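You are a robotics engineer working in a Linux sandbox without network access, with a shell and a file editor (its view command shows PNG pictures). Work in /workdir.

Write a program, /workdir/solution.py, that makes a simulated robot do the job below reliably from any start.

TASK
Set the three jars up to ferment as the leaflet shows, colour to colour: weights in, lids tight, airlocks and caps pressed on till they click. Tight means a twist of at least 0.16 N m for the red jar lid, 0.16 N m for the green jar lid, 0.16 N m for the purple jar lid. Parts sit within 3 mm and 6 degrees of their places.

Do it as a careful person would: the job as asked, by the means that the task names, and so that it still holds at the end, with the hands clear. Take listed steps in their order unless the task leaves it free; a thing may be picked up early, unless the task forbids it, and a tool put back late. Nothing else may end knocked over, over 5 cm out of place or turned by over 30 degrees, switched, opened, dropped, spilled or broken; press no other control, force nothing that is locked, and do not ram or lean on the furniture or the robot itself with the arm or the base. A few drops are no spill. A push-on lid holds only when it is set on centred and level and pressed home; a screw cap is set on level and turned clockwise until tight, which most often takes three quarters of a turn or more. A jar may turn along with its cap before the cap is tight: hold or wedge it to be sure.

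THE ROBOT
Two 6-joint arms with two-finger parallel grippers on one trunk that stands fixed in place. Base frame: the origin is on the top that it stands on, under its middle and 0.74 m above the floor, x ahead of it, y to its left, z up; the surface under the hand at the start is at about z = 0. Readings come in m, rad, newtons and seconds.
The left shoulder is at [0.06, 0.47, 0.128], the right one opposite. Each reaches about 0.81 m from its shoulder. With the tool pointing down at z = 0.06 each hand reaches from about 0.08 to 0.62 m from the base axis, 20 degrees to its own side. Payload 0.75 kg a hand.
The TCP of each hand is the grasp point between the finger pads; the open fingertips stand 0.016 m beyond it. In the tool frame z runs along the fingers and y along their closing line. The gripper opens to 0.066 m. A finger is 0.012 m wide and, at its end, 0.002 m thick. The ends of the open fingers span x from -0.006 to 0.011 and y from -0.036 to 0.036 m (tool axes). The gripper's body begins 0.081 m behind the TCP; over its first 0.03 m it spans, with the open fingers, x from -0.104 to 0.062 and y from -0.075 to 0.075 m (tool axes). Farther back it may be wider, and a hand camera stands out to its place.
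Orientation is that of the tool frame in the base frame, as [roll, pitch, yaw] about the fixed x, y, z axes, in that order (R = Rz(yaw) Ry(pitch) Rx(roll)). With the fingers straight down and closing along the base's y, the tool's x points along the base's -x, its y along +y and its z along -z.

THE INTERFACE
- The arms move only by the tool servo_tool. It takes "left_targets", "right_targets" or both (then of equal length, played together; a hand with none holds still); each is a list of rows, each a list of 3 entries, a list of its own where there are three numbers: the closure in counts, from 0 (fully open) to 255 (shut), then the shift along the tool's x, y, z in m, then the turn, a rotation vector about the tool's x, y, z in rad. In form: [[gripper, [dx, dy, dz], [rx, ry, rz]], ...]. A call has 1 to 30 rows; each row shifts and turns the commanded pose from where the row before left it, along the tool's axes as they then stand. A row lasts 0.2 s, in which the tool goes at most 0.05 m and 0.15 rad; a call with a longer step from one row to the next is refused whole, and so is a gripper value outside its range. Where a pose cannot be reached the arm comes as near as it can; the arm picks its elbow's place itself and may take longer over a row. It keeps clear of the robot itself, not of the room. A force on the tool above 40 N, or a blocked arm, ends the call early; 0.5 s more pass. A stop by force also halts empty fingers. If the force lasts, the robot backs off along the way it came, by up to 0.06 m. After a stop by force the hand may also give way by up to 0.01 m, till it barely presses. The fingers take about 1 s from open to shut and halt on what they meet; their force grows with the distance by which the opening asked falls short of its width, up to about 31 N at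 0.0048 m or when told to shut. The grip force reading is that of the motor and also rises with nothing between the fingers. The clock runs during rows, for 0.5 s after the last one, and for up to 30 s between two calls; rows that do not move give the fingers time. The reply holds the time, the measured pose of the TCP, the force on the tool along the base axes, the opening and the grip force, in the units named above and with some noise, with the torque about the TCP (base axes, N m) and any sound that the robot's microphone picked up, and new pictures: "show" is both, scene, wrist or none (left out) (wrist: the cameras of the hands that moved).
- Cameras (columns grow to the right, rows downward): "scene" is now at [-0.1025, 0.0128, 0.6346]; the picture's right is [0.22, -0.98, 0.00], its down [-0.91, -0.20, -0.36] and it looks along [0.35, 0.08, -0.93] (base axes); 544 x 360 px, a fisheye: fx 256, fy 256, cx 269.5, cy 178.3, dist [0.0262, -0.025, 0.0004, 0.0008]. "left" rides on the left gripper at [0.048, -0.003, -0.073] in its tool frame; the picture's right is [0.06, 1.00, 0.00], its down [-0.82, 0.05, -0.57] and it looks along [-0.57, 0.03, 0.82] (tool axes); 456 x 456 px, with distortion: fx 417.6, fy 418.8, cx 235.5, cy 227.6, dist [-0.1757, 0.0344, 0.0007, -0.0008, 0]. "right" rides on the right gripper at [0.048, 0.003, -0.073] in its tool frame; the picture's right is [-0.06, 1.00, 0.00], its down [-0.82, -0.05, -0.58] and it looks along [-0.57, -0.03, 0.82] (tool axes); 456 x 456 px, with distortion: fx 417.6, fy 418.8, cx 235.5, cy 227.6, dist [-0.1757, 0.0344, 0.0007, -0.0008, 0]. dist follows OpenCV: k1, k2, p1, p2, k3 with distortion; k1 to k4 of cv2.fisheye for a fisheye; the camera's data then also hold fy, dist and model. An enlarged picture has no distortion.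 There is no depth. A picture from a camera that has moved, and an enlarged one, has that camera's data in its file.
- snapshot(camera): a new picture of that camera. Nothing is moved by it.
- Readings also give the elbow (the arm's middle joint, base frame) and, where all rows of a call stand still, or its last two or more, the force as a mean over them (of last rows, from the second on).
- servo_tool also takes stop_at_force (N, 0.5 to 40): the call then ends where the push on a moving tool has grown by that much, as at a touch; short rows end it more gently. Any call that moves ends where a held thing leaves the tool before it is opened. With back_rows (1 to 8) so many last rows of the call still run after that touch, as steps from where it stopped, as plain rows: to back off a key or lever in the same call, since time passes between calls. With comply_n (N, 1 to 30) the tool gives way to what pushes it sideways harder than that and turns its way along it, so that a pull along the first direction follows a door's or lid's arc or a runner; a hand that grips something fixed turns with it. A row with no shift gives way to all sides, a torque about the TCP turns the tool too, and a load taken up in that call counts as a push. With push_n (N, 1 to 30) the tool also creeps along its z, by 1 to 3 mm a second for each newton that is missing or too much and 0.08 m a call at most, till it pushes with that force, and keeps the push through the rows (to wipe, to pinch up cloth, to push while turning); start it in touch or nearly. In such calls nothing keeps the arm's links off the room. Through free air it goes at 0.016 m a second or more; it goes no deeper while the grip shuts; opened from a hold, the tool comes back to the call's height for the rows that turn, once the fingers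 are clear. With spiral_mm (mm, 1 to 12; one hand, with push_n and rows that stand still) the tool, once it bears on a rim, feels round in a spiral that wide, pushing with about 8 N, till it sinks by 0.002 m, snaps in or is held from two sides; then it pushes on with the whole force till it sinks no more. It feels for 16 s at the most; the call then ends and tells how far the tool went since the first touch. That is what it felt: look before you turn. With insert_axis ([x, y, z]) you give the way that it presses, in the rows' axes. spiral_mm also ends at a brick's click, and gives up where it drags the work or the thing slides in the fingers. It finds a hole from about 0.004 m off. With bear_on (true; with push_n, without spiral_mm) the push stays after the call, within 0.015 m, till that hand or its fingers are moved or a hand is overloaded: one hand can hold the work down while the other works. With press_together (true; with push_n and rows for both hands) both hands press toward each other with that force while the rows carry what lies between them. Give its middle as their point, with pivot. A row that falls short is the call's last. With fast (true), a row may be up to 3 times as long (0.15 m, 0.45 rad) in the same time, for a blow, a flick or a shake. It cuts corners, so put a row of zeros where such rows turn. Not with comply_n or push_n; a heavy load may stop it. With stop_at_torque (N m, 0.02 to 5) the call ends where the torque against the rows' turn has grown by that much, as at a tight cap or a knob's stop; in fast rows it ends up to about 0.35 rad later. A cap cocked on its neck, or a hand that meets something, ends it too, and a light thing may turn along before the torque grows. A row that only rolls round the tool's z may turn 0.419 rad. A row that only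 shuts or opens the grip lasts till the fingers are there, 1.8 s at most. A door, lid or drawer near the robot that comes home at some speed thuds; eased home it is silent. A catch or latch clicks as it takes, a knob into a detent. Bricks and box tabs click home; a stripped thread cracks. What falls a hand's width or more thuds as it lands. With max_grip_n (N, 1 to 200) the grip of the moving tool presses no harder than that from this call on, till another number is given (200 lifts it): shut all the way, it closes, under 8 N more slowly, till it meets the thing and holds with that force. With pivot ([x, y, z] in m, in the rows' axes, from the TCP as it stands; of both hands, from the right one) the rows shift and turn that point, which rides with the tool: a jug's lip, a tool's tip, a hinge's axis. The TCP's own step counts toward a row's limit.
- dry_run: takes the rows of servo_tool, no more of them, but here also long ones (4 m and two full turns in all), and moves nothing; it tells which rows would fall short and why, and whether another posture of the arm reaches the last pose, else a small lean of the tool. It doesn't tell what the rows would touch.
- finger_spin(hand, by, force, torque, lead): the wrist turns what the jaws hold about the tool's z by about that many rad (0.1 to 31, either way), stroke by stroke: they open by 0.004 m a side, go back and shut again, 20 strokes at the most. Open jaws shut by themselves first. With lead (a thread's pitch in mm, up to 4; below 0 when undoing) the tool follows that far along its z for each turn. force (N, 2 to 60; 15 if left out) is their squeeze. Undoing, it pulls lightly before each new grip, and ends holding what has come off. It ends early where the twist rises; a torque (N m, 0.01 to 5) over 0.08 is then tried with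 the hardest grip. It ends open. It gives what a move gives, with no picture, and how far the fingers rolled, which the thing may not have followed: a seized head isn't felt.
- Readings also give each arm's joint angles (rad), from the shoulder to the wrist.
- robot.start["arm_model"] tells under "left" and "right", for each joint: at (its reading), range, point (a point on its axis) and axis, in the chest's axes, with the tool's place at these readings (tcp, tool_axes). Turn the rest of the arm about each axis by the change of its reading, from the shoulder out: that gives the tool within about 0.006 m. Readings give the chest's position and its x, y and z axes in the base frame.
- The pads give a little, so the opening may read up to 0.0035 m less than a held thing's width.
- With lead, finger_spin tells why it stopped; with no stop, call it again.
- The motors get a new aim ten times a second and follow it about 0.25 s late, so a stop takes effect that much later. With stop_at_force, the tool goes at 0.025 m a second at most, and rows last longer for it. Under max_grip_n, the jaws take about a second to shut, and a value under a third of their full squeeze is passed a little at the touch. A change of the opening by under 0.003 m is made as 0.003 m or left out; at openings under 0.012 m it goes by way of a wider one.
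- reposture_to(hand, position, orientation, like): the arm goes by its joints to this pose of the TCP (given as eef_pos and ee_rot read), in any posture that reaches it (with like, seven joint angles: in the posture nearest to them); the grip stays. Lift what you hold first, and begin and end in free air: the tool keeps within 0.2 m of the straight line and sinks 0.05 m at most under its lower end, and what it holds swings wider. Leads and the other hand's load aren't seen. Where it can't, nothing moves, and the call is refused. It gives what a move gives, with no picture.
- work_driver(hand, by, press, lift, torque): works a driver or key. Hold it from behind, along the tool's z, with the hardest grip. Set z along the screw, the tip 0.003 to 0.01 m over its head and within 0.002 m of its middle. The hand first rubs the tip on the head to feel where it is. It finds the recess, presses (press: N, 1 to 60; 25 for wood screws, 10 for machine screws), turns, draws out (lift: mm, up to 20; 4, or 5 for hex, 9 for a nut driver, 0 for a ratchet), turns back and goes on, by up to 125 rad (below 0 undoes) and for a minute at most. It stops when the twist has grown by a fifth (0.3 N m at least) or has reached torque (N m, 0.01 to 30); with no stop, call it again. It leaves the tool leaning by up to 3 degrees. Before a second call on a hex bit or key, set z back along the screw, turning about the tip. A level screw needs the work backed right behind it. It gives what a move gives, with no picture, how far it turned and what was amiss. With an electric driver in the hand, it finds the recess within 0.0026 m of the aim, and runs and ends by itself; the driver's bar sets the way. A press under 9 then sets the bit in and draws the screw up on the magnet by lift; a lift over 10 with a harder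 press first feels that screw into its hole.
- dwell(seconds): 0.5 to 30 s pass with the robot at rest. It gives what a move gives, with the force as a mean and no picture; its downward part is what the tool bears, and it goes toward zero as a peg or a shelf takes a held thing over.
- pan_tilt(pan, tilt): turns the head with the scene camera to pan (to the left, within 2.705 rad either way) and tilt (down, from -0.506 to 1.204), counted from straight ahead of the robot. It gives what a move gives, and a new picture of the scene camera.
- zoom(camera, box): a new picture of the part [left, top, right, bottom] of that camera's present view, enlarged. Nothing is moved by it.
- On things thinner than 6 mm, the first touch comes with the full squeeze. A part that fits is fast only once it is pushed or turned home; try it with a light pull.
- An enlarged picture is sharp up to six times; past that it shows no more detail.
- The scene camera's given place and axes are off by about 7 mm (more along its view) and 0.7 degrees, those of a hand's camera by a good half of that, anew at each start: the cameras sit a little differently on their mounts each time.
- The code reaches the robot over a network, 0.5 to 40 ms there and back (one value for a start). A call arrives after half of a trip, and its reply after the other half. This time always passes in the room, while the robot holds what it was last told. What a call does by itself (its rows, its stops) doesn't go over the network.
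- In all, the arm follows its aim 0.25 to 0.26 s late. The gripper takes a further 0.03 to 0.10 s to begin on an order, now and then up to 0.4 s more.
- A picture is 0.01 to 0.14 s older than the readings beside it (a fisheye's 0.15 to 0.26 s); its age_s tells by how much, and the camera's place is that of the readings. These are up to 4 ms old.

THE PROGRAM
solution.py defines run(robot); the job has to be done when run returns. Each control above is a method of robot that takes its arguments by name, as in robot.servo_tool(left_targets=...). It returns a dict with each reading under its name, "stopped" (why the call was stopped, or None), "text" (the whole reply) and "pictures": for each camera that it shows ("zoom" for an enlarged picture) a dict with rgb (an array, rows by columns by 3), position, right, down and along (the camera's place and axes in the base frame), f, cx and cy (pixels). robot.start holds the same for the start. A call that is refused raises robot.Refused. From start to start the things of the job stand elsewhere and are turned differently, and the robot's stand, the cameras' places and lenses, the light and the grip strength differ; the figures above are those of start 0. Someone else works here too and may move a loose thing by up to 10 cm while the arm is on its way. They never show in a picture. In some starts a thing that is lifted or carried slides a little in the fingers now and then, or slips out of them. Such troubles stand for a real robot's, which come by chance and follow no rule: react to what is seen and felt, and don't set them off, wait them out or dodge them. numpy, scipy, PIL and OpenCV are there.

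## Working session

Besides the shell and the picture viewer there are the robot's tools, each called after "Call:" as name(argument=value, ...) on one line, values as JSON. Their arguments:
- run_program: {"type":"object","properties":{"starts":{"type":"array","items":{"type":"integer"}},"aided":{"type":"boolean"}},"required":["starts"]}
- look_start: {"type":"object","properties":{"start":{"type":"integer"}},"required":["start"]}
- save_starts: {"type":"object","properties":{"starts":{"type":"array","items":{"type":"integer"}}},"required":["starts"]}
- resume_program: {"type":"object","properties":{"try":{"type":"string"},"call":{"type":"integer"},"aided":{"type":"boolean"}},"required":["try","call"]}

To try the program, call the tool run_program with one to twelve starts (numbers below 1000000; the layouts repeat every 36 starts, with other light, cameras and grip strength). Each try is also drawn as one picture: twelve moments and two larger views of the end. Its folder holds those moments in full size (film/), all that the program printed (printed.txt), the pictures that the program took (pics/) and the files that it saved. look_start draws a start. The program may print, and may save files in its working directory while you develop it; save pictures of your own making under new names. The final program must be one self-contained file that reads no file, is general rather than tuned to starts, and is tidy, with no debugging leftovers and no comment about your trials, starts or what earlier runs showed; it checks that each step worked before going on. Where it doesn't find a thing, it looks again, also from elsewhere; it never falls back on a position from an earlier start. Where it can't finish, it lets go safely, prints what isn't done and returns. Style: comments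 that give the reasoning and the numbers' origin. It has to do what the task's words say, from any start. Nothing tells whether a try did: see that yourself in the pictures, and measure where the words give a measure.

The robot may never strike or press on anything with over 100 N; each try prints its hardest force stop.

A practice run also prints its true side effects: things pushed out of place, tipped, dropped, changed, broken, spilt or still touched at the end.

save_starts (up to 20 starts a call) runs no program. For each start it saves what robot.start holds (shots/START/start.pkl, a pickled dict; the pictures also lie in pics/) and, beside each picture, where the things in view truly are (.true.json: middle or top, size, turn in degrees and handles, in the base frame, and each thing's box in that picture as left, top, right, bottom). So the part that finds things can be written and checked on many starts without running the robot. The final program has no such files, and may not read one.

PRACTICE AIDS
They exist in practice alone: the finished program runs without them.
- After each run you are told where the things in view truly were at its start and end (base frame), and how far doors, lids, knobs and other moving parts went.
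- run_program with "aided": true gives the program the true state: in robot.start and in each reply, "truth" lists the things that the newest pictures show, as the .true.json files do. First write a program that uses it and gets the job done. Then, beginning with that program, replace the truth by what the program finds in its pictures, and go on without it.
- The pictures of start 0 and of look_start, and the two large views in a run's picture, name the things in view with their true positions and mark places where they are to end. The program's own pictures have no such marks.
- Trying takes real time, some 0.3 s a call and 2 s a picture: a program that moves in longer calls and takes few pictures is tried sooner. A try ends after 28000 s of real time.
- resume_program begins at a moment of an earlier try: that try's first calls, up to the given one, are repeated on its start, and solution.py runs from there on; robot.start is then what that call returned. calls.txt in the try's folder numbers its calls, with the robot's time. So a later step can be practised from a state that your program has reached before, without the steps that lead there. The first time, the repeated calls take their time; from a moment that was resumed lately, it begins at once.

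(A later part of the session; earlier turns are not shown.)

```bash
cd /workdir && cat src/h_plan.py src/i_hands.py
```

```text
# ------------------------------------------------------------------- plans

class Grip:
    """How a kind of part is held (mm and degrees). The point pad of the tool's
    x-z plane lies on the part's axis at one of the heights, and the tool leans
    off that axis by one of the tilts: the first set for fitting the part, both
    for merely moving it. The fingers open by margin more than its width. rise
    is the straight way down to its place, back the way on which the fingers
    clear it, mass its weight in kg."""

    def __init__(self, width, margin, pad, heights, tilts, more_tilts, rise, back, mass):
        self.width, self.opening, self.rise, self.back = np.array([width, width + margin, rise, back]) * MM
        self.mass = mass
        self.pad, self.heights, self.tilts, self.more_tilts = np.array(pad) * MM, heights, tilts, more_tilts

    def holds(self, fitting):
        """The part's pose in the tool's frame for each way to hold it, with a cost."""
        tilts = self.tilts + (() if fitting else self.more_tilts)
        for (i, height), (k, tilt) in itertools.product(enumerate(self.heights), enumerate(tilts)):
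            # A leaning fingertip dips by its half width; low grips make up for that.
            height = height * MM + (height < 20) * 5 * MM * abs(np.sin(tilt * DEG))
            tool = shift(z=height) @ turn_y(np.pi - tilt * DEG) @ shift(-self.pad[0], 0, -self.pad[1])
            yield 0.3 * i + 0.12 * k, inverse(tool)


LEANS = (12, -12, 24, -24, 36)
GRIPS = {JAR: Grip(56, 10, (2.5, 0), (70,), (0, -12, 12, -24, 24), (), 38, 60, 0.25),
         WEIGHT: Grip(14, 14, (3, 10.5), (17.5,), (0,), LEANS, 28, 24, 0.03),
         LID: Grip(55, 11, (0, 10), (8.5,), (0,), LEANS, 18, 22, 0.01),
         AIRLOCK: Grip(31.6, 13, (3, 6), (50,), (-45, -52, -38, -60, 60, 45, 0, 20), (-90, -75, 75), 16, 40, 0.02),
         CAP: Grip(37.8, 13, (3, 12), (6.5,), (0, *LEANS), (), 18, 20, 0.005)}
# How high each part's origin lies over that of the one that carries it.
SEATS = {JAR: 10 * MM, WEIGHT: 84 * MM, LID: 97 * MM, AIRLOCK: 12 * MM, CAP: 71.5 * MM}
CARRIERS = {WEIGHT: JAR, LID: JAR, AIRLOCK: LID, CAP: AIRLOCK}


def seat(world, part):
    """The pose in which a part is to end."""
    if part.kind is JAR:
        return world.rack.pose @ shift(0, POCKET_Y[part.colour], SEATS[JAR])
    carrier = world.part(CARRIERS[part.kind], part.colour)
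    return (carrier.pose if carrier.done else seat(world, carrier)) @ shift(z=SEATS[part.kind])


def on_seat(world, part, pose):
    return pose is not None and np.linalg.norm((pose - seat(world, part))[:3, 3]) < 0.01


def strain(q):
    """Grows as the elbow or the wrist straightens and as the rolls near their ends."""
    return (np.exp((JOINT_LOW[2] - q[2]) / 0.2) + np.exp((JOINT_LOW[4] - q[4]) / 0.25)
            + 0.3 * (q[3] / 1.2) ** 2 + 0.4 * (q[5] / 2.9) ** 4)


def look_offset(kind, in_hand):
    """From the gripping pose back to one where the camera has the whole part in
    view: it sees from 6 to 64 degrees off the fingers' direction."""
    back = 0.09 if kind is JAR else 0.055
    x, _, z = apply(in_hand, kind.middle) - CAMERA[:3, 3]
    return shift(max(x + (z + back) * np.tan(24 * DEG), 0), 0, -back)


def stance(world, arm, part, pose, in_hand, placing, near=None):
    """The best tool pose that holds the part so while it has this pose, turned
    about its axis as suits. The hand must also be able to rise from there and to
    draw back along its fingers. Returns the cost and the tool's pose."""
    grip, found = GRIPS[part.kind], []
    seated = on_seat(world, part, pose)
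    rise = grip.rise if seated else 0.012
    back = shift(z=-grip.back)
    last = shift(z=-grip.back / 2) if placing else look_offset(part.kind, in_hand)
    points, _ = hand_points(grip.opening)
    floor = min(apply(pose, part.kind.skin)[:, 2].min(), 0) + 1.5 * MM
    for turn in np.arange(0, 360, 90 if part.kind is JAR else 15) * DEG:
        tool = pose @ turn_z(turn) @ inverse(in_hand)
        if tool[2, 2] < -0.35 and apply(tool, points)[:, 2].min() > floor:
            joints = [arm.joints_for(p) for p in (tool, shift(z=rise) @ tool, tool @ back, tool @ last)]
            if all(q is not None for q in joints) and np.ptp(joints, axis=0).max() < 1:
                found.append((tool, joints))
    if not found:
        return np.inf, None
    skip = [p for p in world.parts if p is part or (seated and p.done and p.colour == part.colour)]
    rooms = world.clearance(arm, [q for _, joints in found for q in joints], grip.opening, skip=skip, table=0.05)
    costs = []
    for (tool, joints), room in zip(found, rooms.reshape(-1, 4).min(1)):
        cost = 4 * np.exp(-room / 0.006) + max(strain(q) for q in joints) + 2 * abs(tool[2, 1])
        costs.append(np.inf if room < 1.5 * MM else cost + (0 if near is None else np.abs(joints[0] - near).max()))
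    return min(costs), found[np.argmin(costs)][0]


def plan(world, arms, part, start, goal, fitting):
    """The best way to bring a part from one pose to another in one go: its cost,
    the arm and the hold. Without a goal, just the best way to pick it up. What
    has failed before costs more."""
    best = (np.inf, None, None)
    for arm in arms:
        for cost, in_hand in GRIPS[part.kind].holds(fitting):
            cost += sum(0.3 + 0.7 * np.allclose(hold, in_hand) for side, hold in part.tried if side == arm.side)
            if cost < best[0] and goal is not None:
                cost += stance(world, arm, part, goal, in_hand, True)[0]
            if cost < best[0]:
                cost += stance(world, arm, part, start, in_hand, False)[0]
            if cost < best[0]:
                best = (cost, arm, in_hand)
    return best


def later(world, part):
    """The world as it will be when the part's turn has come."""
    future = copy.copy(world)
    future.parts = [p if p is part else copy.copy(p) for p in world.parts]
    for other in future.parts:
        if KINDS.index(other.kind) < KINDS.index(part.kind) and not other.done:
            other.pose, other.done = seat(future, other), True
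    return future


def free_spot(world, arms, part):
    """A place on the table to which the part can be brought, and from which it
    can be fitted in one go when its turn comes."""
    future, goal = later(world, part), seat(world, part)
    able = [arm for arm in arms if any(stance(future, arm, part, goal, in_hand, True)[0] < np.inf
                                       for _, in_hand in GRIPS[part.kind].holds(True))]
    spots = grid(np.arange(0.1, 0.5, 0.02), np.arange(-0.46, 0.47, 0.02), [0.01])
    room = np.minimum(world.distance(spots, [part]), future.distance(spots + EZ * 0.08, [part]))
    room -= 0.02 * (part.kind is AIRLOCK)
    far = np.min([np.linalg.norm((spots - SHOULDER[arm.side])[:, :2], axis=1) for arm in able], 0, initial=1)
    # Behind the rack the jars would hide it from the head.
    hidden = (spots[:, 0] > goal[0, 3]) & (np.abs(spots[:, 1] - world.rack.pose[1, 3]) < 0.22)
    merit = 4 * np.minimum(room, 0.07) - np.linalg.norm(spots - part.middle, axis=1) - 0.15 * hidden - 2 * np.maximum(far - 0.5, 0)
    best, tried = (np.inf, None), []
    for spot in spots[np.argsort(-merit)][((room > 0.04) & (far < 0.58))[np.argsort(-merit)]] * [1, 1, 0]:
        if any(np.linalg.norm(spot - other) < 0.035 for other in tried):
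            continue
        tried.append(spot)
        away = np.arctan2(*(SHOULDER[able[0].side] - spot)[1::-1])
        attitudes = ([lying(away + turn * DEG) for turn in (0, 40, -40, 90, -90, 180)] if part.kind is AIRLOCK
                     else [turn_z(away)])
        for pose in (frame(spot) @ attitude for attitude in attitudes):
            cost = plan(future, able, part, pose, goal, True)[0]
            if cost < min(best[0], EASY):
                cost += plan(world, arms, part, part.pose, pose, False)[0]
                best = min(best, (cost, pose), key=lambda c: c[0])
        if best[0] < 1.5 + 0.5 * len(tried) or len(tried) > 25:
            break
    if best[1] is None:
        raise Trouble(f'there is no way to bring the {part} nearer')
    return best[1]


# The cost of a plan above which a detour by the table is worth trying.
EASY = 4.5


# ------------------------------------------------------ picking and placing

# An airlock lies flat, across a cap, or with one end up on something: pitch in
# degrees and height of its middle in mm.
AIRLOCK_LEANS = ((0, 16), (0, 30), (-15, 25), (19, 19))


def fitness(views, part, pose):
    return np.mean([contrast(view, part, pose, np.zeros((1, 3)), view.hidden)[0] for view in views])


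def sight(world, views, part):
    """The part's pose by the hand's camera: near where it should be, or else as
    far off as someone may have moved it."""
    view, kind = views[-1], part.kind
    hidden = view.hidden.copy()
    for other in world.parts:
        if other is not part and other.pose is not None and other.channel == part.channel and kind is WEIGHT:
            blank(view, hidden, other)
    spread = resting(kind, 3 * MM)
    if kind is AIRLOCK:
        spread[2:5] = 6 * MM, 6 * DEG, 6 * DEG
    for radius in (0.025, 0.13):
        starts = [search(view, part, world, hidden, apply(part.pose, kind.spot), radius, lean)[0]
                  for lean in AIRLOCK_LEANS[:4 if kind is AIRLOCK else 1]]
        fits = [refine(views, part, start, spread, world) for start in starts + [part.pose] if start is not None]
        pose, score = highest((pose, min(fitness(views, part, pose), 0.25 + share)) for pose, share in fits)
        if score > 0.55:
            return pose
    raise Lost(f'the {part} is not where it was')


def grounded(kind, pose):
    """A part that is seen a little above or below the table lies on it: the rest is the arm's error."""
    gap = apply(pose, kind.skin)[:, 2].min()
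    return shift(z=-gap) @ pose if gap < 6 * MM else pose


def approach(world, arm, part, in_hand):
    """Brings the open hand in front of the part, looking until it is lined up. Returns the tool's pose for the grip."""
    kind, back = part.kind, look_offset(part.kind, in_hand)
    tool = stance(world, arm, part, part.pose, in_hand, False)[1]
    arm.grip = 0
    for _ in range(3):
        views = []
        for aside in ((0.035, -0.035, 0) if kind is AIRLOCK else (0,)):
            q = arm.joints_for(tool @ back @ shift(0, aside, -abs(aside) / 2))
            if not aside or (not views and q is not None and world.clearance(arm, [q], FULL_OPENING)[0] > 0.008):
                travel(world, arm, q)
                views.append(arm.view())
        seen = sight(world, views, part)
        part.pose = grounded(kind, seen)
        tool = stance(world, arm, part, part.pose, in_hand, False, arm.q)[1]
        if tool is None:
            raise Trouble(f'the {part} needs another grip')
        miss = difference(tool @ back, arm.pose())
        if np.linalg.norm(miss[:3]) < 0.02 and np.linalg.norm(miss[3:]) < 20 * DEG:
            return seen @ inverse(part.pose) @ tool
    raise Trouble(f'the {part} seems to be somewhere else at each look')


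def holding(arm):
    return arm.held is not None and -5 * MM < arm.opening - GRIPS[arm.held.kind].width < 5 * MM


def find_in_hand(view, part, before, doubt):
    """The fingers leave a part free only to slide and to swing in their plane. The less
    the doubt, the more it takes to believe that it has. The view is in the tool's frame."""
    middle, back = before @ shift(*part.kind.middle), shift(*-part.kind.middle)
    sight = unit((middle[:3, 3] - view.eye) * [1, 0, 1])
    u, w, swing = grid(np.arange(-10, 10.1, 0.5), np.arange(-9, 9.1, 1.5), np.arange(-15, 15.1, 1.5)).T
    steps = np.c_[(np.outer(u, np.cross(EY, sight)) + np.outer(w, sight)) * MM, np.outer(swing, EY) * DEG]
    scale = np.r_[np.full(3, 1 / MM), np.full(3, 0.5 / DEG)]
    scores = support(view, part.kind, before, steps, 2.5) - 0.004 / doubt * np.linalg.norm(steps * scale, axis=1)
    starts = [before]
    for _ in range(5):
        best = steps[scores.argmax()]
        starts.append(nudged(middle, best) @ back)
        scores[np.linalg.norm((steps - best) * scale, axis=1) < 2] = -1
    spread = np.array([1 * MM, 0.4 * MM, 1 * MM, 0.5 * DEG, 1.5 * DEG, 0.7 * DEG])
    fits = [refine([view], part, start, spread, reaches=FINE)[0] for start in starts]
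    return highest((pose, support(view, part.kind, pose, np.zeros((1, 6)), 1)[0]
                    - 0.006 / doubt * np.linalg.norm(difference(pose @ inverse(back), middle) * scale)) for pose in fits)


def check_hold(arm, doubt=1.0):
    """Makes sure that the part is still held, and sees how. Returns the picture."""
    view = arm.view()
    if not holding(arm):
        raise Lost(f'the {arm.held} is not in the fingers')
    outside, view.pose = view.pose, view.mount
    fits = [find_in_hand(view, arm.held, arm.in_hand, doubt)]
    if fits[0][1] < 0.6:
        fits += [find_in_hand(view, arm.held, shift(x, 0, z) @ arm.in_hand, 2 * doubt)
                 for x, z in ((0, 0), (0.012, 0), (-0.012, 0), (0, 0.012))]
        fits[1:] = [(pose, score - 0.06) for pose, score in fits[1:]]
    (arm.in_hand, view.score), view.pose = highest(fits), outside
    return view


def grasp(world, arm, part, in_hand):
    """Closes the fingers on the part where it lies. Returns the tool's pose."""
    grip = GRIPS[part.kind]
    tool = approach(world, arm, part, in_hand)
    part.tried.append((arm.side, in_hand))
    arm.grip = counts(grip.opening)
    short = tool @ shift(z=-grip.back)
    arm.glide(short)
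    arm.settle(short, 1 * MM, 2 * MM)
    arm.glide(tool, 0.006)
    arm.settle(tool, 0.8 * MM, 1 * MM, 2)
    reached = inverse(arm.pose()) @ tool @ in_hand
    arm.set_grip(0)
    # The fingers centre the part and square it.
    arm.held, arm.in_hand = part, frame(reached[:3, 3] * [1, 0, 1], in_hand[:3, :3])
    part.home, part.pose = part.pose, None
    if not holding(arm):
        raise Lost(f'the fingers missed the {part}')
    return tool


def pick(world, arm, part, in_hand):
    tool = grasp(world, arm, part, in_hand)
    arm.load = GRIPS[part.kind].mass
    arm.glide(shift(z=0.012) @ tool, 0.006)
    check_hold(arm)


def withdraw(arm, distance):
    """Draws back along the fingers, as far as the arm can."""
    start = arm.pose()
    for back in np.array([1, 0.8, 0.6, 0.3]) * distance:
        path = arm.line(start @ shift(z=-back))
        if path is not None:
            return arm.follow(path, 0.008)


def let_go(arm, pose, opening=None):
    part = arm.held
    arm.set_grip(opening or GRIPS[part.kind].opening)
    part.pose, arm.held, arm.load = pose, None, 0.0
    withdraw(arm, 1.2 * GRIPS[part.kind].back)


def hover(world, arm, goal, rise):
    """Carries the part to that far over its goal. Returns the part's pose at the goal, turned as it is held."""
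    part = arm.held
    tool = stance(world, arm, part, goal, arm.in_hand, True)[1]
    if tool is None:
        raise Trouble(f'the {part} cannot be placed as it is held')
    travel(world, arm, arm.joints_for(shift(z=rise) @ tool), pace=0.018 if part.kind is JAR else 0.025)
    return tool @ arm.in_hand


def height_over(arm, goal):
    return (arm.pose() @ arm.in_hand)[2, 3] - goal[2, 3]


def hold_at(arm, goal, height):
    arm.settle(shift(z=height) @ goal @ inverse(arm.in_hand))


def lower(arm, goal, height, pace=0.003):
    """Moves the held part to that height over its goal, if nothing is in the way. Returns the height reached."""
    arm.glide(shift(z=height) @ goal @ inverse(arm.in_hand), pace, learn=False)
    return height_over(arm, goal)


def put_down(world, arm, pose):
    goal = hover(world, arm, pose, 0.012)
    check_hold(arm, 0.5)
    hold_at(arm, goal, 0.010)
    lower(arm, goal, -2 * MM)
    arm.held.tried = []
    let_go(arm, goal)
```

```bash
cd /workdir && cat src/j_fit.py src/k_job.py; cat tmp/dev.py
```

```text
# ------------------------------------------------------------------ fitting

# Heights in mm over a part's seat: where it comes to rest under a light push, and
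# where it would land on the rim instead.
RESTS = {JAR: (0, 28), WEIGHT: (0, 26), LID: (5.5, 13), AIRLOCK: (2, 9), CAP: (2, 9.5)}
# Where else to try when it lands on the rim, in mm.
PROBES = [(0, 0)] + [(r * np.cos(a), r * np.sin(a)) for r, n in ((1.8, 4), (3.4, 6)) for a in np.arange(n) * 2 * np.pi / n + r]


def line_up(world, arm, goal, height):
    """Holds the part over its goal. High up and with the hand leaning, the arm's
    error grows to millimetres, so there the goal is taken from the lid as the
    same picture shows it."""
    part = arm.held
    lid = world.part(LID, part.colour)
    seen, spread = lid.pose, np.array([4 * MM, 4 * MM, 1.5 * MM, 0.2 * DEG, 0.2 * DEG, 0.01 * DEG])
    for _ in range(3):
        view = check_hold(arm, 0.5)
        if part.kind in (AIRLOCK, CAP):
            blank(view, view.hidden, Thing(part.kind, pose=arm.pose() @ arm.in_hand))
            starts = [shift(x * MM, y * MM) @ seen for x, y in ((0, 0), (4, 0), (-4, 0), (0, 4), (0, -4))]
            pose, share = highest(refine([view], lid, start, spread, world) for start in starts)
            if share > 0.4:
                goal, seen = frame(pose[:3, 3] - seen[:3, 3]) @ goal, frame(pose[:3, 3], seen[:3, :3])
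        miss = difference(shift(z=height) @ goal, arm.pose() @ arm.in_hand)
        hold_at(arm, goal, height)
        if np.hypot(*miss[:2]) < 3 * MM and np.linalg.norm(miss[3:]) < 3 * DEG:
            break
    return goal


def enter(world, arm):
    """Brings the held part into the mouth of its seat. Returns the pose that it is to have there."""
    part = arm.held
    rest, rim = np.array(RESTS[part.kind]) * MM
    aim = line_up(world, arm, hover(world, arm, seat(world, part), GRIPS[part.kind].rise), rim + 6 * MM)
    for x, y in PROBES:
        goal = shift(x * MM, y * MM) @ aim
        hold_at(arm, goal, rim + 4 * MM)
        # In steps, so that the push stays light if it lands on the rim.
        for height in np.linspace(rim, rest - 3 * MM, int((rim - rest) / (8 * MM)) + 2)[1:]:
            if part.kind is WEIGHT and height < 0:
                hold_at(arm, goal, 7 * MM)
            reached = lower(arm, goal, height)
            if not holding(arm):
                raise Lost(f'the {part} slipped out over its place')
            if reached > height + 4.5 * MM:
                break
        if reached < rest + min((rim - rest) * 0.6, 8 * MM):
            return goal
        lower(arm, goal, rim + 4 * MM)
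        check_hold(arm, 0.5)
    raise Trouble(f'the {part} does not go into its place')


def set_in(arm, goal):
    """Jars and weights just rest in their places."""
    arm.ease()


def press_on(arm, goal):
    """Presses harder and harder until the click. The robot stops itself at a reading of 40 N."""
    try:
        for force in range(3, 37, 3):
            height = height_over(arm, goal)
            if 'snap' in arm.sounds or height < -8 * MM:
                break
            arm.bear_down(shift(z=height) @ goal @ inverse(arm.in_hand), goal[:3, 3], force)
        arm.ease()
    except Stopped:
        arm.anchor()
    if 'snap' not in arm.sounds:
        raise Trouble(f'the {arm.held} did not click')


# A lid goes down its thread by this much a radian, and by this much in all.
THREAD_LEAD, THREAD_DEPTH = 3.8 * MM / (2 * np.pi), 6.5 * MM
# The reading at which a lid is tight: the 0.16 N m asked for, and as much again for the wrist's friction.
TIGHT = 0.32


def heading(arm, axis):
    """How far the held lid is turned about its axis."""
    turned = inverse(axis) @ arm.pose() @ arm.in_hand
    return np.arctan2(turned[1, 0], turned[0, 0])


def stroke(arm, axis, way, drop):
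    """Joint angles for turning the hand about a lid's axis (way 1: clockwise) as far as
    the arm easily goes. It starts drop over the axis' origin and follows the thread down to that."""
    path, start = [arm.q], heading(arm, axis)
    for angle in way * np.arange(6, 360, 6) * DEG:
        height = max(drop - THREAD_LEAD * max(angle, 0), 0)
        q = arm.joints_for(axis @ turn_z(start - angle) @ shift(z=height) @ inverse(arm.in_hand))
        if q is None or np.abs(q - path[-1]).max() > 0.3 or strain(q) > max(strain(path[0]) + 0.4, 1.2):
            break
        path.append(q)
    return path[1:]


def proves_tight(arm, axis):
    """Leans on the lid in small steps. One that is not tight just follows."""
    tool = inverse(axis) @ arm.pose(arm.command)
    for angle in np.arange(1, 13) * 0.014:
        q = arm.joints_for(axis @ turn_z(-angle) @ tool, 0.08)
        if q is None:
            break
        arm.send([q, q, q])
        if arm.reply[arm.side + '_wrist_torque'][2] > TIGHT:
            arm.ease()
            return True
    return False


def screw_on(arm, goal):
    """Turns the lid stroke by stroke, with a new grip in between, until it is tight."""
    lid, tight = arm.held, False
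    drop = max(THREAD_DEPTH - THREAD_LEAD * lid.turned, 0)
    # The hand errs on the low side, where the lid's skirt gives it room.
    axis = goal @ shift(z=height_over(arm, goal) - drop - 1.5 * MM)
    limit = lid.turned + 7 * np.pi
    while not tight:
        drop = max(THREAD_DEPTH - THREAD_LEAD * lid.turned, 0)
        before, path = heading(arm, axis), stroke(arm, axis, 1, drop)
        if lid.turned > limit:
            lid.turned = 0.0
            raise Trouble(f'the {lid} does not catch its thread')
        if len(path) < 3:
            arm.set_grip(FULL_OPENING)
            path = stroke(arm, axis, -1, drop)
            if len(path) > 3:
                arm.follow(path, learn=False)
            arm.set_grip(0)
            if len(path) <= 3 or not holding(arm):
                raise Trouble(f'the {lid} cannot be gripped anew')
            continue
        try:
            arm.follow(path, 0.01, 0.06, learn=False, stop_at_torque=0.2)
        except Stopped:
            arm.anchor()
            tight = proves_tight(arm, axis)
        finally:
            lid.turned += (0.1 + before - heading(arm, axis)) % (2 * np.pi) - 0.1
    if lid.turned < np.pi:
        raise Trouble(f'the {lid} sits askew on its thread')


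FITTINGS = {JAR: set_in, WEIGHT: set_in, LID: screw_on, AIRLOCK: press_on, CAP: press_on}


def confirm(world, arm, part, tool, in_hand):
    """Looks at a part that the hand has just left in its seat. Returns where it
    is seen and how much of its outline shows there."""
    path = arm.line(tool @ look_offset(part.kind, in_hand))
    if path is not None and world.clearance(arm, path, FULL_OPENING, skip=[part]).min() > 3 * MM:
        arm.grip = 0
        arm.follow(path, 0.01)
    view, spread = arm.view(), np.array([3 * MM, 3 * MM, 2 * MM, 2 * DEG, 2 * DEG, 1 * DEG])
    starts = [shift(x * MM, y * MM) @ part.pose for x, y in ((0, 0), (3, 0), (-3, 0), (0, 3), (0, -3))]
    return highest(refine([view], part, start, spread, world) for start in starts)


# ----------------------------------------------------------------- the job

class Job:
    def __init__(self, robot):
        self.robot, self.world, self.head = robot, World(), None
        self.arms = [Arm(robot, side) for side in SHOULDER]

    def use(self, arm=None):
        """Only one arm is ever over the table."""
        for other in self.arms:
            if other is not arm:
                park(self.world, other)

    def loose(self, kind=None):
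        return [part for part in self.world.parts if not part.done and kind in (None, part.kind)]

    def look_over(self, view=None):
        world = self.world
        self.use()
        about = [part for part in self.loose() if not on_seat(world, part, part.pose)]
        weights = [part for part in about if part.kind is WEIGHT]
        before = [part.pose for part in weights if part.pose is not None]
        found = survey(view or self.head.map(), world, [world.block, *about])
        # The weights are alike: each jar gets the one that lies most to its side.
        poses = [part.pose for part in weights if part in found]
        poses += [old for old in before if all(np.linalg.norm((old - new)[:3, 3]) > 0.03 for new in poses)]
        poses = sorted(poses[:len(weights)], key=lambda pose: pose[1, 3])
        for part, pose in itertools.zip_longest(weights[::-1], poses):
            part.pose = pose

    def prepare(self):
        world = self.world
        self.use()
        self.head = Head(self.robot)
        view = self.head.map()
        self.head.find_rack(view, world)
        find_table(view, world)
        world.leaflet.pose, _ = find_leaflet(view)
        self.look_over(view)
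        for arm in self.arms:
            self.use(arm)
            calibrate(world, arm)

    def choose(self, part, goal, fitting):
        _, arm, in_hand = plan(self.world, self.arms, part, part.pose, goal, fitting)
        if arm is None:
            raise Trouble(f'there is no way to take the {part}')
        self.use(arm)
        return arm, in_hand

    def move_aside(self, part):
        spot = free_spot(self.world, self.arms, part)
        arm, in_hand = self.choose(part, spot, False)
        pick(self.world, arm, part, in_hand)
        put_down(self.world, arm, spot)
        part.moved = True

    def fit(self, part):
        world, goal = self.world, seat(self.world, part)
        if part.pose is None:
            raise Lost(f'the {part} is nowhere to be seen')
        if on_seat(world, part, part.pose):
            arm, in_hand = self.choose(part, None, True)
            arm.sounds = ''
            grasp(world, arm, part, in_hand)
            goal = frame(goal[:3, 3], (arm.pose() @ arm.in_hand)[:3, :3])
        else:
            cost = plan(world, self.arms, part, part.pose, goal, True)[0]
            if cost > EASY and (cost == np.inf or not part.moved):
                self.move_aside(part)
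            arm, in_hand = self.choose(part, goal, True)
            pick(world, arm, part, in_hand)
            arm.sounds = ''
            goal = enter(world, arm)
        FITTINGS[part.kind](arm, goal)
        tool, in_hand = arm.pose(), arm.in_hand
        # In a jar's neck there is little room to open the fingers.
        let_go(arm, seat(world, part), 19 * MM if part.kind is WEIGHT else None)
        confirm(world, arm, part, tool, in_hand)
        part.done = True

    def make_room(self):
        """Parts that lie so close to the rack that the filled rack would bar the way to them are moved first."""
        world = self.world
        for part in self.loose():
            if part.pose is not None and part.kind is not JAR:
                then = plan(later(world, part), self.arms, part, part.pose, None, False)[0]
                if then > EASY and plan(world, self.arms, part, part.pose, None, False)[0] < then - 1:
                    self.persist(part, self.move_aside, 2)

    def recover(self):
        """Frees the hands after a trouble. A lid that is on its thread stays there; anything
        else that is still held goes back to where it came from; what was lost is forgotten."""
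        for arm in self.arms:
            part = arm.held
            if not arm.anchored:
                arm.anchor()
            if part is None:
                if arm.pose()[2, 3] < OVER_JARS + 0.06:
                    withdraw(arm, 0.04)
            elif part.turned:
                let_go(arm, seat(self.world, part))
            else:
                try:
                    if holding(arm):
                        tried = part.tried
                        put_down(self.world, arm, part.home)
                        part.tried = tried
                except Trouble as trouble:
                    print(trouble)
                if arm.held is not None:
                    let_go(arm, None)

    def persist(self, part, step, attempts):
        for _ in range(attempts):
            try:
                self.look_over()
                return step(part)
            except Trouble as trouble:
                print(f'{part}: {trouble}')
                self.recover()

    def turn_order(self, kind):
        """The jars come from the left and the lids from the right, and the far place goes first, so
        that nothing has to pass over a finished one. The middle airlock needs room at its sides."""
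        order = {LID: (0, 1, 2), AIRLOCK: (1, 0, 2), CAP: (0, 1, 2)}.get(kind, (2, 1, 0))
        return [self.world.part(kind, COLOURS[i]) for i in order]

    def work(self):
        self.prepare()
        self.make_room()
        for kind in KINDS:
            for part in self.turn_order(kind):
                if all(self.world.part(earlier, part.colour).done for earlier in KINDS[:KINDS.index(kind)]):
                    self.persist(part, self.fit, 5)


def run(robot):
    job = Job(robot)
    try:
        job.work()
        job.use()
    except Trouble as trouble:
        print(trouble)
    print('Not done: ' + ', '.join(map(str, job.loose())) if job.loose() else 'All three jars are set up.')


import pickle,time,os,traceback,builtins,resource
np.set_printoptions(precision=1,suppress=True,linewidth=200)
LOG=open('log.txt','a'); SPY=[None]
def log(*a):
    r=SPY[0]; builtins.print(f'[{r.n} {r.clock:.0f}]' if r else '',*a,file=LOG,flush=True)
TROUBLES=[]
def print(*a): log('PRINT',*a); TROUBLES.append(' '.join(map(str,a)))
def extra(r): return [l for l in r['text'].splitlines() if not l.startswith(('left','right','chest','head','clock','picture','stops so far','truth'))]
def true_frame():
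    rack=JOB[0] and JOB[0].world.rack.pose
    if rack is None: return np.eye(4)
    x,y=rack[:2,3]; return rack@inverse(shift(0.3 if x<0.32 else 0.35,round(y/0.05)*0.05))
def tstr(p): return ('W' if p.kind is WEIGHT else p.kind.name)+'-'+p.colour[0]
class Spy:
    """counts calls, keeps the newest truth"""
    def __init__(s,robot,n=0):
        s.r=robot; s.n=n; s.start=robot.start; s.Refused=robot.Refused; s.truth={}; s.clock=0; s.now=[]; s.pics=0; s.keep(robot.start); SPY[0]=s
    def keep(s,r):
        s.last=r; s.clock=r.get('clock') or s.clock
        if r.get('pictures'):
            s.pics+=1; s.now=[t|{'true':t['centre'],'centre':list(apply(true_frame(),t['centre']))} for t in r.get('truth') or []]
            for t in s.now:
                o=s.truth.get(t['name']); s.truth[t['name']]=t
    def __getattr__(s,k):
        if k.startswith('__'): raise AttributeError(k)
        def f(**a):
            s.n+=1
            try: r=getattr(s.r,k)(**a)
            except s.Refused as e: log('REFUSED',k,e); raise
            s.keep(r)
            e=extra(r)
            if e and k in('servo_tool','reposture_to','dwell'): log('    reply:',[x[:150] for x in e])
            return r
        return f
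NAMES={(JAR,'red'):'jar of peppers',(JAR,'green'):'jar of pickles',(JAR,'purple'):'jar of beets'}
def tname(p): return NAMES.get((p.kind,p.colour)) or {WEIGHT:'glass weight',LID:p.colour+' jar lid',AIRLOCK:p.colour+' airlock',CAP:p.colour+' airlock cap'}[p.kind]
def true_of(p,near=None,now=None):
    c=[t for t in (SPY[0].now if now is None else now) if t['name']==tname(p)]
    if not c: return None
    return min(c,key=lambda t:0 if near is None else np.linalg.norm(np.array(t['centre'])-near))
def versus(p,pose,now=None):
    if pose is None: return 'no pose'
    m=apply(pose,p.kind.middle); t=true_of(p,m,now)
    if t is None: return f'at {m/MM} (no truth)'
    return f"at {m/MM} true-est {(np.array(t['centre'])-m)/MM} tilt est {angle_between(pose[:3,2],EZ)/DEG:.0f} true {t['tilt']}"
_vi=View.__init__
def _vinit(self,picture,balance=True):
    _vi(self,picture,balance)
    if balance and np.asarray(picture['rgb']).dtype==np.uint8: self.raw=np.asarray(picture['rgb'])
    self.truth=SPY[0].now if SPY[0] else []
View.__init__=_vinit
def pack(v):
    d=v.__dict__|{'channels':{},'hidden':cv2.imencode('.png',(v.hidden>0.01).astype(np.uint8))[1]}
    if 'raw' in d: d['raw']=cv2.imencode('.png',d['raw'])[1]; d['rgb']=None
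    else: d['rgb']=cv2.imencode('.png',np.clip(v.rgb*160,0,255).astype(np.uint8))[1]
    return d
def world_state(w): return dict(things=[{k:v for k,v in t.__dict__.items() if k!='kind'} for t in w.fixed+w.parts],rest={k:v for k,v in w.__dict__.items() if isinstance(v,(np.ndarray,float,int))})
def arm_state(a,w): return {k:(w.parts.index(v) if k=='held' and v else v) for k,v in a.__dict__.items() if k not in('robot','reply','world')}
JOB=[None]
def save_state(job,tag):
    w=job.world
    st=dict(n=job.robot.n,world=world_state(w),head=(job.head.correction,job.head.wide.__dict__|{'rgb':None,'raw':None,'hidden':None,'channels':{}}),arms=[arm_state(a,w) for a in job.arms])
    pickle.dump(st,open(f'state_{job.robot.n}.pkl','wb')); log(f'======== {tag}  (state {job.robot.n}) cpu {time.process_time():.0f}')
def load_state(robot,fn):
    st=pickle.load(open(fn,'rb')); job=Job(Spy(robot,st['n'])); w=job.world
    for t,d in zip(w.fixed+w.parts,st['world']['things']): t.__dict__.update(d)
    w.__dict__.update(st['world']['rest']); job.head=Head.__new__(Head); job.head.robot=job.robot; job.head.correction=st['head'][0]
    v=View.__new__(View); v.__dict__.update(st['head'][1]); job.head.wide=v
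    for a,d in zip(job.arms,st['arms']):
        q=a.q; a.__dict__.update(d); a.held=None if d['held'] is None else w.parts[d['held']]; log('resume',fn,a.side,np.abs(q-a.q).max().round(4)); a.q=q
    return job
SHOTS=[]
def shot(tag,view,sets=(),**more):
    im=np.clip(view.rgb*200,0,255).astype(np.uint8)[...,::-1].copy()
    for kind,pose,col in sets:
        if pose is not None:
            for p in view.project(placed(kind.edges(apply(inverse(pose),view.eye)),pose)[:,:3]):
                if np.all(np.abs(p)<5000): cv2.circle(im,tuple(np.round(p*4).astype(int)),3,col,-1,cv2.LINE_AA,2)
    n=len(SHOTS); cv2.putText(im,f'{n} {tag}',(3,14),0,0.5,(255,0,0)); cv2.imwrite('s%03d.jpg'%n,im,[1,92])
    job=JOB[0]
    pickle.dump(dict(tag=tag,view=pack(view),sets=[(k.name,p) for k,p,_ in sets],world=job and world_state(job.world),arms=job and [arm_state(a,job.world) for a in job.arms],**more),open('s%03d.pkl'%n,'wb')); SHOTS.append(tag)
    return f's{n}'
RED,GREEN=(0,0,255),(0,255,0)
def state(a,tag,goal=None):
    r=a.reply; s=a.side; d=None if goal is None or a.held is None else difference(a.pose()@a.in_hand,goal)
    log('  ',tag,'' if d is None else 'off %s %s'%(d[:3]/MM,d[3:]/DEG),'F',np.array(r[s+'_contact_force']).round(),'Tz %.2f'%r[s+'_wrist_torque'][2],'w %.1f'%(r[s+'_width']/MM))
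def wrap(name,owner=None):
    def deco(f):
        g=getattr(owner,name) if owner else globals()[name]
        h=lambda *a,**k: f(g,*a,**k)
        if owner: setattr(owner,name,h)
        else:
            globals()[name]=h
            for kk,v in FITTINGS.items():
                if v is g: FITTINGS[kk]=h
        return h
    return deco
@wrap('__init__',Job)
def _(g,self,robot): JOB[0]=self; g(self,robot)
@wrap('view',Arm)
def _(g,self): self.__dict__.pop('seen',None); v=g(self); LASTV[0]=v; return v
LASTV=[None]
@wrap('check_hold')
def _(g,arm,*a,**k):
    before,part=arm.in_hand,arm.held
    try: r=g(arm,*a,**k)
    except Trouble: log('  hold LOST',part,'w=%.1f'%(arm.opening/MM),versus(part,arm.pose()@before),shot(f'LOST hold {part}',LASTV[0],[(part.kind,arm.pose()@before,RED)])); raise
    d=difference(arm.in_hand@shift(*part.kind.middle),before@shift(*part.kind.middle)); v=LASTV[0]
    log('  hold',part,'w=%.1f'%(arm.opening/MM),'sc %.2f'%v.score,'chg',d[:3]/MM,d[3:]/DEG,versus(part,arm.pose()@arm.in_hand),shot(f'hold {part}',v,[(part.kind,arm.pose()@before,GREEN),(part.kind,arm.pose()@arm.in_hand,RED)],before=before,side=arm.side))
    return r
@wrap('sight')
def _(g,world,views,part,*a,**k):
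    for v in views[:-1]: shot(f'aside {part}',v)
    try: pose=g(world,views,part,*a,**k)
    except Trouble: log('  sight LOST',part,versus(part,part.pose),shot(f'LOST {part}',views[-1],[(part.kind,part.pose,RED)],part=world.parts.index(part),nviews=len(views))); raise
    log('  sight',part,'chg',(apply(pose,part.kind.middle)-part.middle)/MM,versus(part,pose),shot(f'sight {part}',views[-1],[(part.kind,pose,RED)],part=world.parts.index(part),nviews=len(views))); return pose
@wrap('calibrate')
def _(g,world,arm,*a,**k):
    r=g(world,arm,*a,**k); pickle.dump([pack(v) for v in r[1]],open(f'cal_{arm.side}.pkl','wb')); log('calibrated',arm.side,np.round(r[0]*10) if r else '','err',arm.error[:10]/DEG,arm.error[10:]/MM,'mount',arm.mount[:3]/MM); return r
@wrap('survey')
def _(g,view,world,things,*a,**k):
    t0=time.process_time(); before=world_state(world); found=g(view,world,things,*a,**k); bad=[]
    for t in TRUTH[0]: t['centre']=list(apply(true_frame(),t['true']))
    for p in things:
        if p.kind is BLOCK: continue
        t=true_of(p,None if p.pose is None else p.middle,TRUTH[0])
        if p not in found or (t and np.linalg.norm(t['centre']-p.middle)>0.012): bad.append(f"{p} ({found.get(p,0):.2f}) {versus(p,p.pose,TRUTH[0])} true {t and np.array(t['centre'])/MM}")
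    s=shot('map',view,[(p.kind,p.pose,RED) for p in things if p in found],things=[(world.fixed+world.parts).index(p) for p in things],truth=TRUTH[0],before=before) if bad or len(SHOTS)==0 else ''
    log('  survey %.1fs'%(time.process_time()-t0),len(found),'of',len(things),s,''.join('\n        BAD '+b for b in bad)); return found
TRUTH=[[]]; FIRST={}
@wrap('zoom',Head)
def _(g,self,*a):
    r=g(self,*a); TRUTH[0]=TRUTH[0]+[t for t in SPY[0].now if not any(t['name']==o['name'] and np.linalg.norm(np.subtract(t['centre'],o['centre']))<0.003 for o in TRUTH[0])]; return r
@wrap('map',Head)
def _(g,self,*a):
    old=TRUTH[0]; TRUTH[0]=[]; v=g(self,*a)
    for t in TRUTH[0]:
        c=[o for o in old if o['name']==t['name']]
        if c and min(np.linalg.norm(np.subtract(t['centre'],o['centre'])) for o in c)>0.0025: log('    changed:',t['name'],np.array(t['centre'])/MM,'tilt',t['tilt'],'' if len(c)>1 else f"from {np.array(c[0]['centre'])/MM}")
    return v
@wrap('persist',Job)
def _(g,self,part,step,*a): save_state(self,f'{step.__name__} {part}'); return g(self,part,step,*a)
@wrap('confirm')
def _(g,world,arm,part,*a,**k):
    r=g(world,arm,part,*a,**k); d=difference(r[0]@shift(*part.kind.middle),part.pose@shift(*part.kind.middle))
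    log('  confirm',part,'share %.2f'%r[1],d[:3]/MM,d[3:5]/DEG,versus(part,r[0]),'turned %.0f'%(part.turned/DEG),shot(f'confirm {part}',LASTV[0],[(part.kind,r[0],RED)],part=world.parts.index(part))); return r
@wrap('grasp')
def _(g,world,arm,part,in_hand,*a,**k):
    log('  pick',part,arm.side,'lean %.0f'%(angle_between(in_hand[:3,2],-EZ)/DEG*np.sign(in_hand[0,2])),'cpu %.0f'%time.process_time()); return g(world,arm,part,in_hand,*a,**k)
@wrap('lower')
def _(g,arm,goal,height,*a,**k):
    try: return g(arm,goal,height,*a,**k)
    finally: state(arm,'lower to %.1f'%(height/MM),goal)
@wrap('bear_down',Arm)
def _(g,self,tool,point,force):
    try: return g(self,tool,point,force)
    finally: state(self,f'bear {force}',frame(point,(tool@self.in_hand)[:3,:3]) if self.held else None)
@wrap('line_up')
def _(g,world,arm,goal,*a,**k):
    r=g(world,arm,goal,*a,**k); log('  lined up',(r[:3,3]-goal[:3,3])/MM); return r
@wrap('proves_tight')
def _(g,arm,axis):
    r=g(arm,axis); state(arm,f'proof {r} turned {arm.held.turned/DEG:.0f}',axis); return r
@wrap('stroke')
def _(g,arm,axis,way,drop):
    r=g(arm,axis,way,drop)
    if len(r)>2: state(arm,f'stroke {way*6*len(r)} drop {drop/MM:.1f}',axis)
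    return r
@wrap('let_go')
def _(g,arm,pose,*a,**k):
    part=arm.held; state(arm,f'let go {part}',pose); return g(arm,pose,*a,**k)
@wrap('free_spot')
def _(g,world,arms,part,*a,**k):
    t0=time.process_time(); r=g(world,arms,part,*a,**k); log('  free spot',part,r[:3,3]/MM,'%.0fs'%(time.process_time()-t0)); return r
def verdict(job):
    job.head.map(); T=TRUTH[0]; out=[]
    jars={c:true_of(job.world.part(JAR,c),None,T) for c in COLOURS}
    for p in job.world.parts:
        j=jars[p.colour]; base=np.array(j['centre']) if j and p.kind is not JAR else apply(job.world.rack.pose,(0,POCKET_Y[p.colour],0.065))
        t=true_of(p,base,T) or SPY[0].truth.get(tname(p))
        if t is None: continue
        d=(np.array(t['centre'])-base)/MM-[0,0,{JAR:0,WEIGHT:41,LID:53,AIRLOCK:95,CAP:133}[p.kind]]
        log('  END',p,d,t['tilt'])
        if np.hypot(*d[:2])>2.5+(p.kind is JAR)*2 or abs(d[2])>2.1 or t['tilt']>4: out.append(f"{p.colour[0]}{p.kind.name[0].upper()}{d.round().astype(int)}")
    return ' '.join(out)
def experiment(robot):
    if robot.start.get('clock'):
        job=load_state(robot,open('/workdir/tmp/resume.txt').read().strip()); job.prepare=job.make_room=lambda: None
        return resumed(job)
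    _run(Spy(robot))
def resumed(job): job.work(); job.use()
_run=run
def run(robot):
    try:
        experiment(robot)
        v=verdict(JOB[0]) if SPY[0].truth else ''
    except Exception as e:
        v='CRASH '+repr(e)+' < '.join(f'{f.name}:{f.lineno}' for f in traceback.extract_tb(e.__traceback__)[::-1][:6]); log(traceback.format_exc())
    s=f'calls {SPY[0].n} pics {SPY[0].pics} cpu {time.process_time():.0f} MB {resource.getrusage(0).ru_maxrss//1024} troubles {len(TROUBLES)-1} | {(TROUBLES or [""])[-1][:150]} | {v}'
    log('SUMMARY',s); builtins.print(s)
```

```bash
cd /workdir && cat tmp/dv.py tmp/an19.py tmp/smoke.py tmp/lg.sh build.sh; ls tmp | head -100; ls runs | tail -30; df -h . | tail -1
```

```text
import pickle,json,glob,sys,time,re
for _f in sorted(glob.glob('/workdir/src/[a-y]_*.py')): exec(compile(open(_f).read(),_f,'exec'))
np.set_printoptions(precision=2,suppress=True,linewidth=200)
def truths(s):
    seen={}
    for c in ['scene','left','right']:
        for t in json.load(open(f'/workdir/shots/{s%36}/pics/000_{c}.true.json'))['things']:
            seen[(t['name'],tuple(t['centre']))]=t
    return list(seen.values())
def img8(v,gain=200): return np.clip(v.rgb*gain,0,255).astype(np.uint8)[...,::-1].copy()
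def draw(v,sets,scale=1,crop=None,gain=200,tag=''):
    im=img8(v,gain); o=np.zeros(2)
    if crop is not None:
        c=np.maximum(np.array(crop,int),0); im=im[c[1]:c[3],c[0]:c[2]]; o=c[:2]
    im=cv2.resize(im,None,fx=scale,fy=scale,interpolation=cv2.INTER_CUBIC if scale>1 else cv2.INTER_AREA)
    for uv,col in sets:
        for p in uv:
            if np.all(np.abs(p)<5000): cv2.circle(im,tuple(np.round(((p-o+0.5)*scale-0.5)*4).astype(int)),4,col,-1,cv2.LINE_AA,2)
    cv2.putText(im,tag,(3,14),0,0.5,(255,0,0))
    return im
def dots(v,kind,pose): return v.project(placed(kind.edges(apply(inverse(pose),v.eye)),pose)[:,:3])
def montage(ims,cols,name='/workdir/tmp/g.png',w=None):
    if w: ims=[cv2.resize(i,(w,int(i.shape[0]*w/i.shape[1])),interpolation=cv2.INTER_AREA) for i in ims]
    H=max(i.shape[0] for i in ims);W=max(i.shape[1] for i in ims)
    ims=[cv2.copyMakeBorder(i,0,H-i.shape[0],0,W-i.shape[1],0) for i in ims]
    cols=min(cols,len(ims))
    while len(ims)%cols: ims.append(ims[0]*0)
    cv2.imwrite(name,np.vstack([np.hstack(ims[r:r+cols]) for r in range(0,len(ims),cols)]))
def load_map(s):
    log=pickle.load(open(f'/workdir/runs/012_start{s}/log.pkl','rb'))
    return table_map([t['pictures']['zoom'] for t in log['tiles']]),log
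SS=(2,8,14,18,20,23,24,26,28,34)
def mkview(d):
    v=View.__new__(View); v.__dict__.update(d); v.channels={}
    if d['hidden'].dtype==np.uint8 and d['hidden'].ndim<2 or d['hidden'].shape[-1]==1:
        v.hidden=cv2.imdecode(d['hidden'],0).astype(np.float32)
        v.rgb=balanced(cv2.imdecode(d['raw'],1).astype(np.float32)) if d['rgb'] is None else cv2.imdecode(d['rgb'],1).astype(np.float32)/160
    else: v.rgb=v.rgb.astype(np.float32); v.hidden=v.hidden.astype(np.float32)
    return v
KIND={k.name:k for k in (*KINDS,RACK,BLOCK)}
def mkworld(ws):
    w=World()
    for t,d in zip(w.fixed+w.parts,ws['things']): t.__dict__.update(d)
    w.__dict__.update(ws['rest']); return w
def mkarms(w,states):
    arms=[]
    for d in states:
        a=Arm.__new__(Arm); a.__dict__.update(d); a.held=None if d['held'] is None else w.parts[d['held']]; arms.append(a)
    return arms
class Shot:
    def __init__(s,run,n=None):
        s.fn=run if n is None else f'/workdir/runs/{run.replace("_","_start")}/s{n:03d}.pkl'; d=pickle.load(open(s.fn,'rb')); s.__dict__.update(d)
        s.name=re.sub(r'.*runs/(\d+)_start(\d+)/s0*(\d+).pkl',r'\1_\2/\3',s.fn)
        s.view=mkview(d['view']); s.world=mkworld(d['world']); s.arms=mkarms(s.world,d['arms']); s.sets=[(KIND[k],p) for k,p in d['sets']]
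        if 'side' in d: s.arm=s.arms[list(SHOULDER).index(d['side'])]
def shots(runs,pat):
    for r in runs.split():
        for d in sorted(glob.glob(f'/workdir/runs/{r.replace("_","_start") if "_" in r else r+"_*"}')):
            for l in open(d+'/log.txt'):
                m=re.search(r' s(\d+)\s*$',l)
                if m and re.search(pat,l): yield Shot(f'{d}/s{int(m[1]):03d}.pkl')
NAMES={(JAR,'red'):'jar of peppers',(JAR,'green'):'jar of pickles',(JAR,'purple'):'jar of beets'}
def tname(p): return NAMES.get((p.kind,p.colour)) or {WEIGHT:'glass weight',LID:p.colour+' jar lid',AIRLOCK:p.colour+' airlock',CAP:p.colour+' airlock cap'}[p.kind]
def true_of(p,near,now):
    c=[t for t in now if t['name']==tname(p)]
    return min(c,key=lambda t:np.linalg.norm(np.array(t['centre'])-near)) if c else None
from PIL import Image
def true_frame(rack):
    """maps true coordinates into the program's frame"""
    x,y=rack[:2,3]; return rack@inverse(shift(0.3 if x<0.32 else 0.35,round(y/0.05)*0.05))
def cal_views(run,side,n=12):
    d=f'/workdir/runs/{run.replace("_","_start")}'; S=int(run.split('_')[1]); st=pickle.load(open(sorted(glob.glob(d+'/state_*.pkl'),key=lambda f:int(f.split('_')[-1][:-4]))[0],'rb'))
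    w=mkworld(st['world']); arm=mkarms(w,st['arms'])[list(SHOULDER).index(side)]
    def pic(fn):
        p=json.load(open(fn)); p['rgb']=np.array(Image.open(fn[:-4]+'png').convert('RGB')); return p
    gm=[s.view.given_mount for s in [Shot(f) for f in glob.glob('/workdir/runs/030_start13/s03[0-4].pkl')+glob.glob('/workdir/runs/030_start13/s027.pkl')] if hasattr(s.view,'given_mount') and np.sign(s.view.given_mount[1,3])==(1 if side=='right' else -1)][0]
    views=[]
    for i,fn in enumerate(sorted(glob.glob(f'{d}/pics/*_{side}.json'),key=lambda f:int(f.split('/')[-1].split('_')[0]))[1:n+1]):
        v=View(pic(fn)); v.given_mount=gm; v.q=backward(side,v.pose@inverse(gm)); v.opening=(0.066,0.04,0.055,0.025)[i%4]; views.append(v)
    return w,arm,views
exec(open('/workdir/tmp/dv.py').read()); exec(open('/workdir/tmp/dev_common.py').read()); exec(open('/workdir/tmp/fake.py').read())
import os
for s in ([int(a) for a in sys.argv[1:]] or SS):
    v,log=load_map(s); w=World()
    fn=f'tmp/poses{s}.pkl'
    if not os.path.exists(fn):
        H=Head.__new__(Head); H.find_rack(v,w); find_table(v,w); w.leaflet.pose,ls=find_leaflet(v); survey(v,w,[w.block]+w.parts)
        pickle.dump([t.pose for t in w.fixed+w.parts],open(fn,'wb'))
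    for t,p in zip(w.fixed+w.parts,pickle.load(open(fn,'rb'))): t.pose=p
    W=[p for p in w.parts if p.kind is WEIGHT]
    for p,q in zip(W,sorted([p.pose for p in W],key=lambda T:-T[1,3])): p.pose=q
    r=Fake(log['start']); arms=[Arm(r,x) for x in SHOULDER]; out=[]; t0=time.time()
    for p in w.parts:
        if p.pose is None: continue
        f=later(w,p); c,a,h=plan(f,arms,p,p.pose,seat(w,p),True)
        o=p.colour[0]+p.kind.name[0].upper()+':'
        if a: o+='%s%.1f@%d'%(a.side[0],c,round(np.arctan2(-h[0,2],-h[2,2])/DEG))
        if c>EASY:
            c2=plan(f,arms,p,p.pose,None,False)[0]; t1=time.time()
            try: sp=free_spot(f if c2<EASY else w,arms,p); o+='[%.1f>%.2f,%.2f %.0fs]'%(c2,*apply(sp,p.kind.middle)[:2],time.time()-t1)
            except Trouble: o+='[%.1f>NONE %.0fs]'%(c2,time.time()-t1)
        out.append(o)
    print(s,'rack %.2f %.2f'%tuple(w.rack.pose[:2,3]),'%.0fs'%(time.time()-t0),' '.join(out),flush=True)
# runs solution.py offline on a layout with stubs for seeing: smoke.py START
import sys,os,pickle,tempfile,json
S=int(sys.argv[1]); os.chdir(tempfile.mkdtemp()); here=os.getcwd()
exec(compile(open('/workdir/solution.py').read(),'solution.py','exec')); exec(open('/workdir/tmp/fake.py').read())
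L=pickle.load(open(f'/workdir/runs/012_start{S}/log.pkl','rb'))
r=Fake(L['start']); _rep=r.reply; W=[0]; tiles=itertools.cycle(L['tiles'])
def rep():
    x=_rep(); x['pictures']={h:L['start']['pictures'][h] for h in SHOULDER}
    for h in SHOULDER:
        if r.w[h]<0.001: x[h+'_width']=W[0]
        x[h+'_wrist_torque']=[0,0,0.4]
    x['text']='heard: snap' if B[0] else ''; B[0]=0; return x
r.reply=rep; B=[0]; TW=[0]
_st=r.servo_tool
def st(**k):
    x=_st(**k)
    if 'stop_at_torque' in k:
        TW[0]+=1
        if TW[0]%3==0: x['stopped']='torque'
    return x
r.servo_tool=st
r.pan_tilt=lambda **k: L['scene']; r.zoom=lambda **k: next(tiles)
_pk=pick
def pick(world,arm,part,in_hand,*a,**k): W[0]=GRIPS[part.kind].width; return _pk(world,arm,part,in_hand,*a,**k)
_bd=Arm.bear_down
def bd(s,t,p,f): B[0]=f>8; _bd(s,t,p,0)
Arm.bear_down=bd
_prep=Job.prepare
def prep(self):
    global refine,survey,sight,support
    _prep(self)
    refine=lambda views,thing,pose,*a,**k:(pose,1.0)
    sight=lambda world,views,part,*a,**k: part.pose
    support=lambda view,kind,pose,steps,gap: np.zeros(len(steps))+0.7
    Head.map=lambda s:None; survey=lambda v,w,things,*a:{t:1 for t in things if t.pose is not None}
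Job.prepare=prep
calibrate=lambda *a: None
shot=lambda *a,**k:''
Arm.lag=lambda s,q,way: np.zeros(6)
run(r); builtins.print(here+'/log.txt')
#!/bin/bash
# lg.sh RUN_S [grep -v pattern]: log without noise
sed '/Traceback/,$d' /workdir/runs/${1/_/_start}/log.txt | grep -v "${2:-ZZZ}" | sed 's/  */ /g; s/weight for the \([a-z]*\) jar/\1 W/g; s/tilt est/tilt/' | cut -c1-170
#!/bin/bash
# usage: build.sh [dev files...]
cd /workdir; cat src/[a-z]_*.py "$@" > solution.py; python -c "import ast;ast.parse(open('/workdir/solution.py').read())"
an1.py
an10.py
an11.py
an12.py
an13.py
an14.py
an15.py
an16.py
an17.py
an18.py
an19.py
an2.py
an20.py
an21.py
an22.py
an23.py
an24.py
an25.py
an26.py
an3.py
an30.py
an31.py
an32.py
an33.py
an34.py
an35.py
an36.py
an37.py
an38.py
an4.py
an40.py
an41.py
an42.py
an43.py
an44.py
an5.py
an6.py
an7.py
an8.py
an9.py
cal30.pkl
cal30b.pkl
common.py
common2.py
dev.py
dev_common.py
dev_job.py
dv.py
exp.py
exp1.py
exp2.py
exp3.py
exp4.py
exp5.py
exp6.py
exp7.py
exp8.py
exp9.py
fake.py
g.png
g2.png
grid.py
grid0.png
handeye.pkl
lg.sh
mon.txt
poses14.pkl
poses18.pkl
poses2.pkl
poses20.pkl
poses23.pkl
poses24.pkl
poses26.pkl
poses28.pkl
poses34.pkl
poses8.pkl
res.sh
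resume.txt
sh.py
smoke.py
stats.py
stats2.py
survey_run.py
views.pkl
014_start23
015_start14
016_start14
017_start14
018_start14
019_start14
020_start14
021_start14
022_start14
023_start14
024_start14
025_start14
026_start14
027_start14
028_start14
029_start14
030_start1
030_start11
030_start12
030_start13
030_start7
030_start9
031_start1
031_start12
031_start13
031_start15
031_start16
031_start17
031_start7
031_start9
/dev/vda        252G  4.3G   77G   6% /
```

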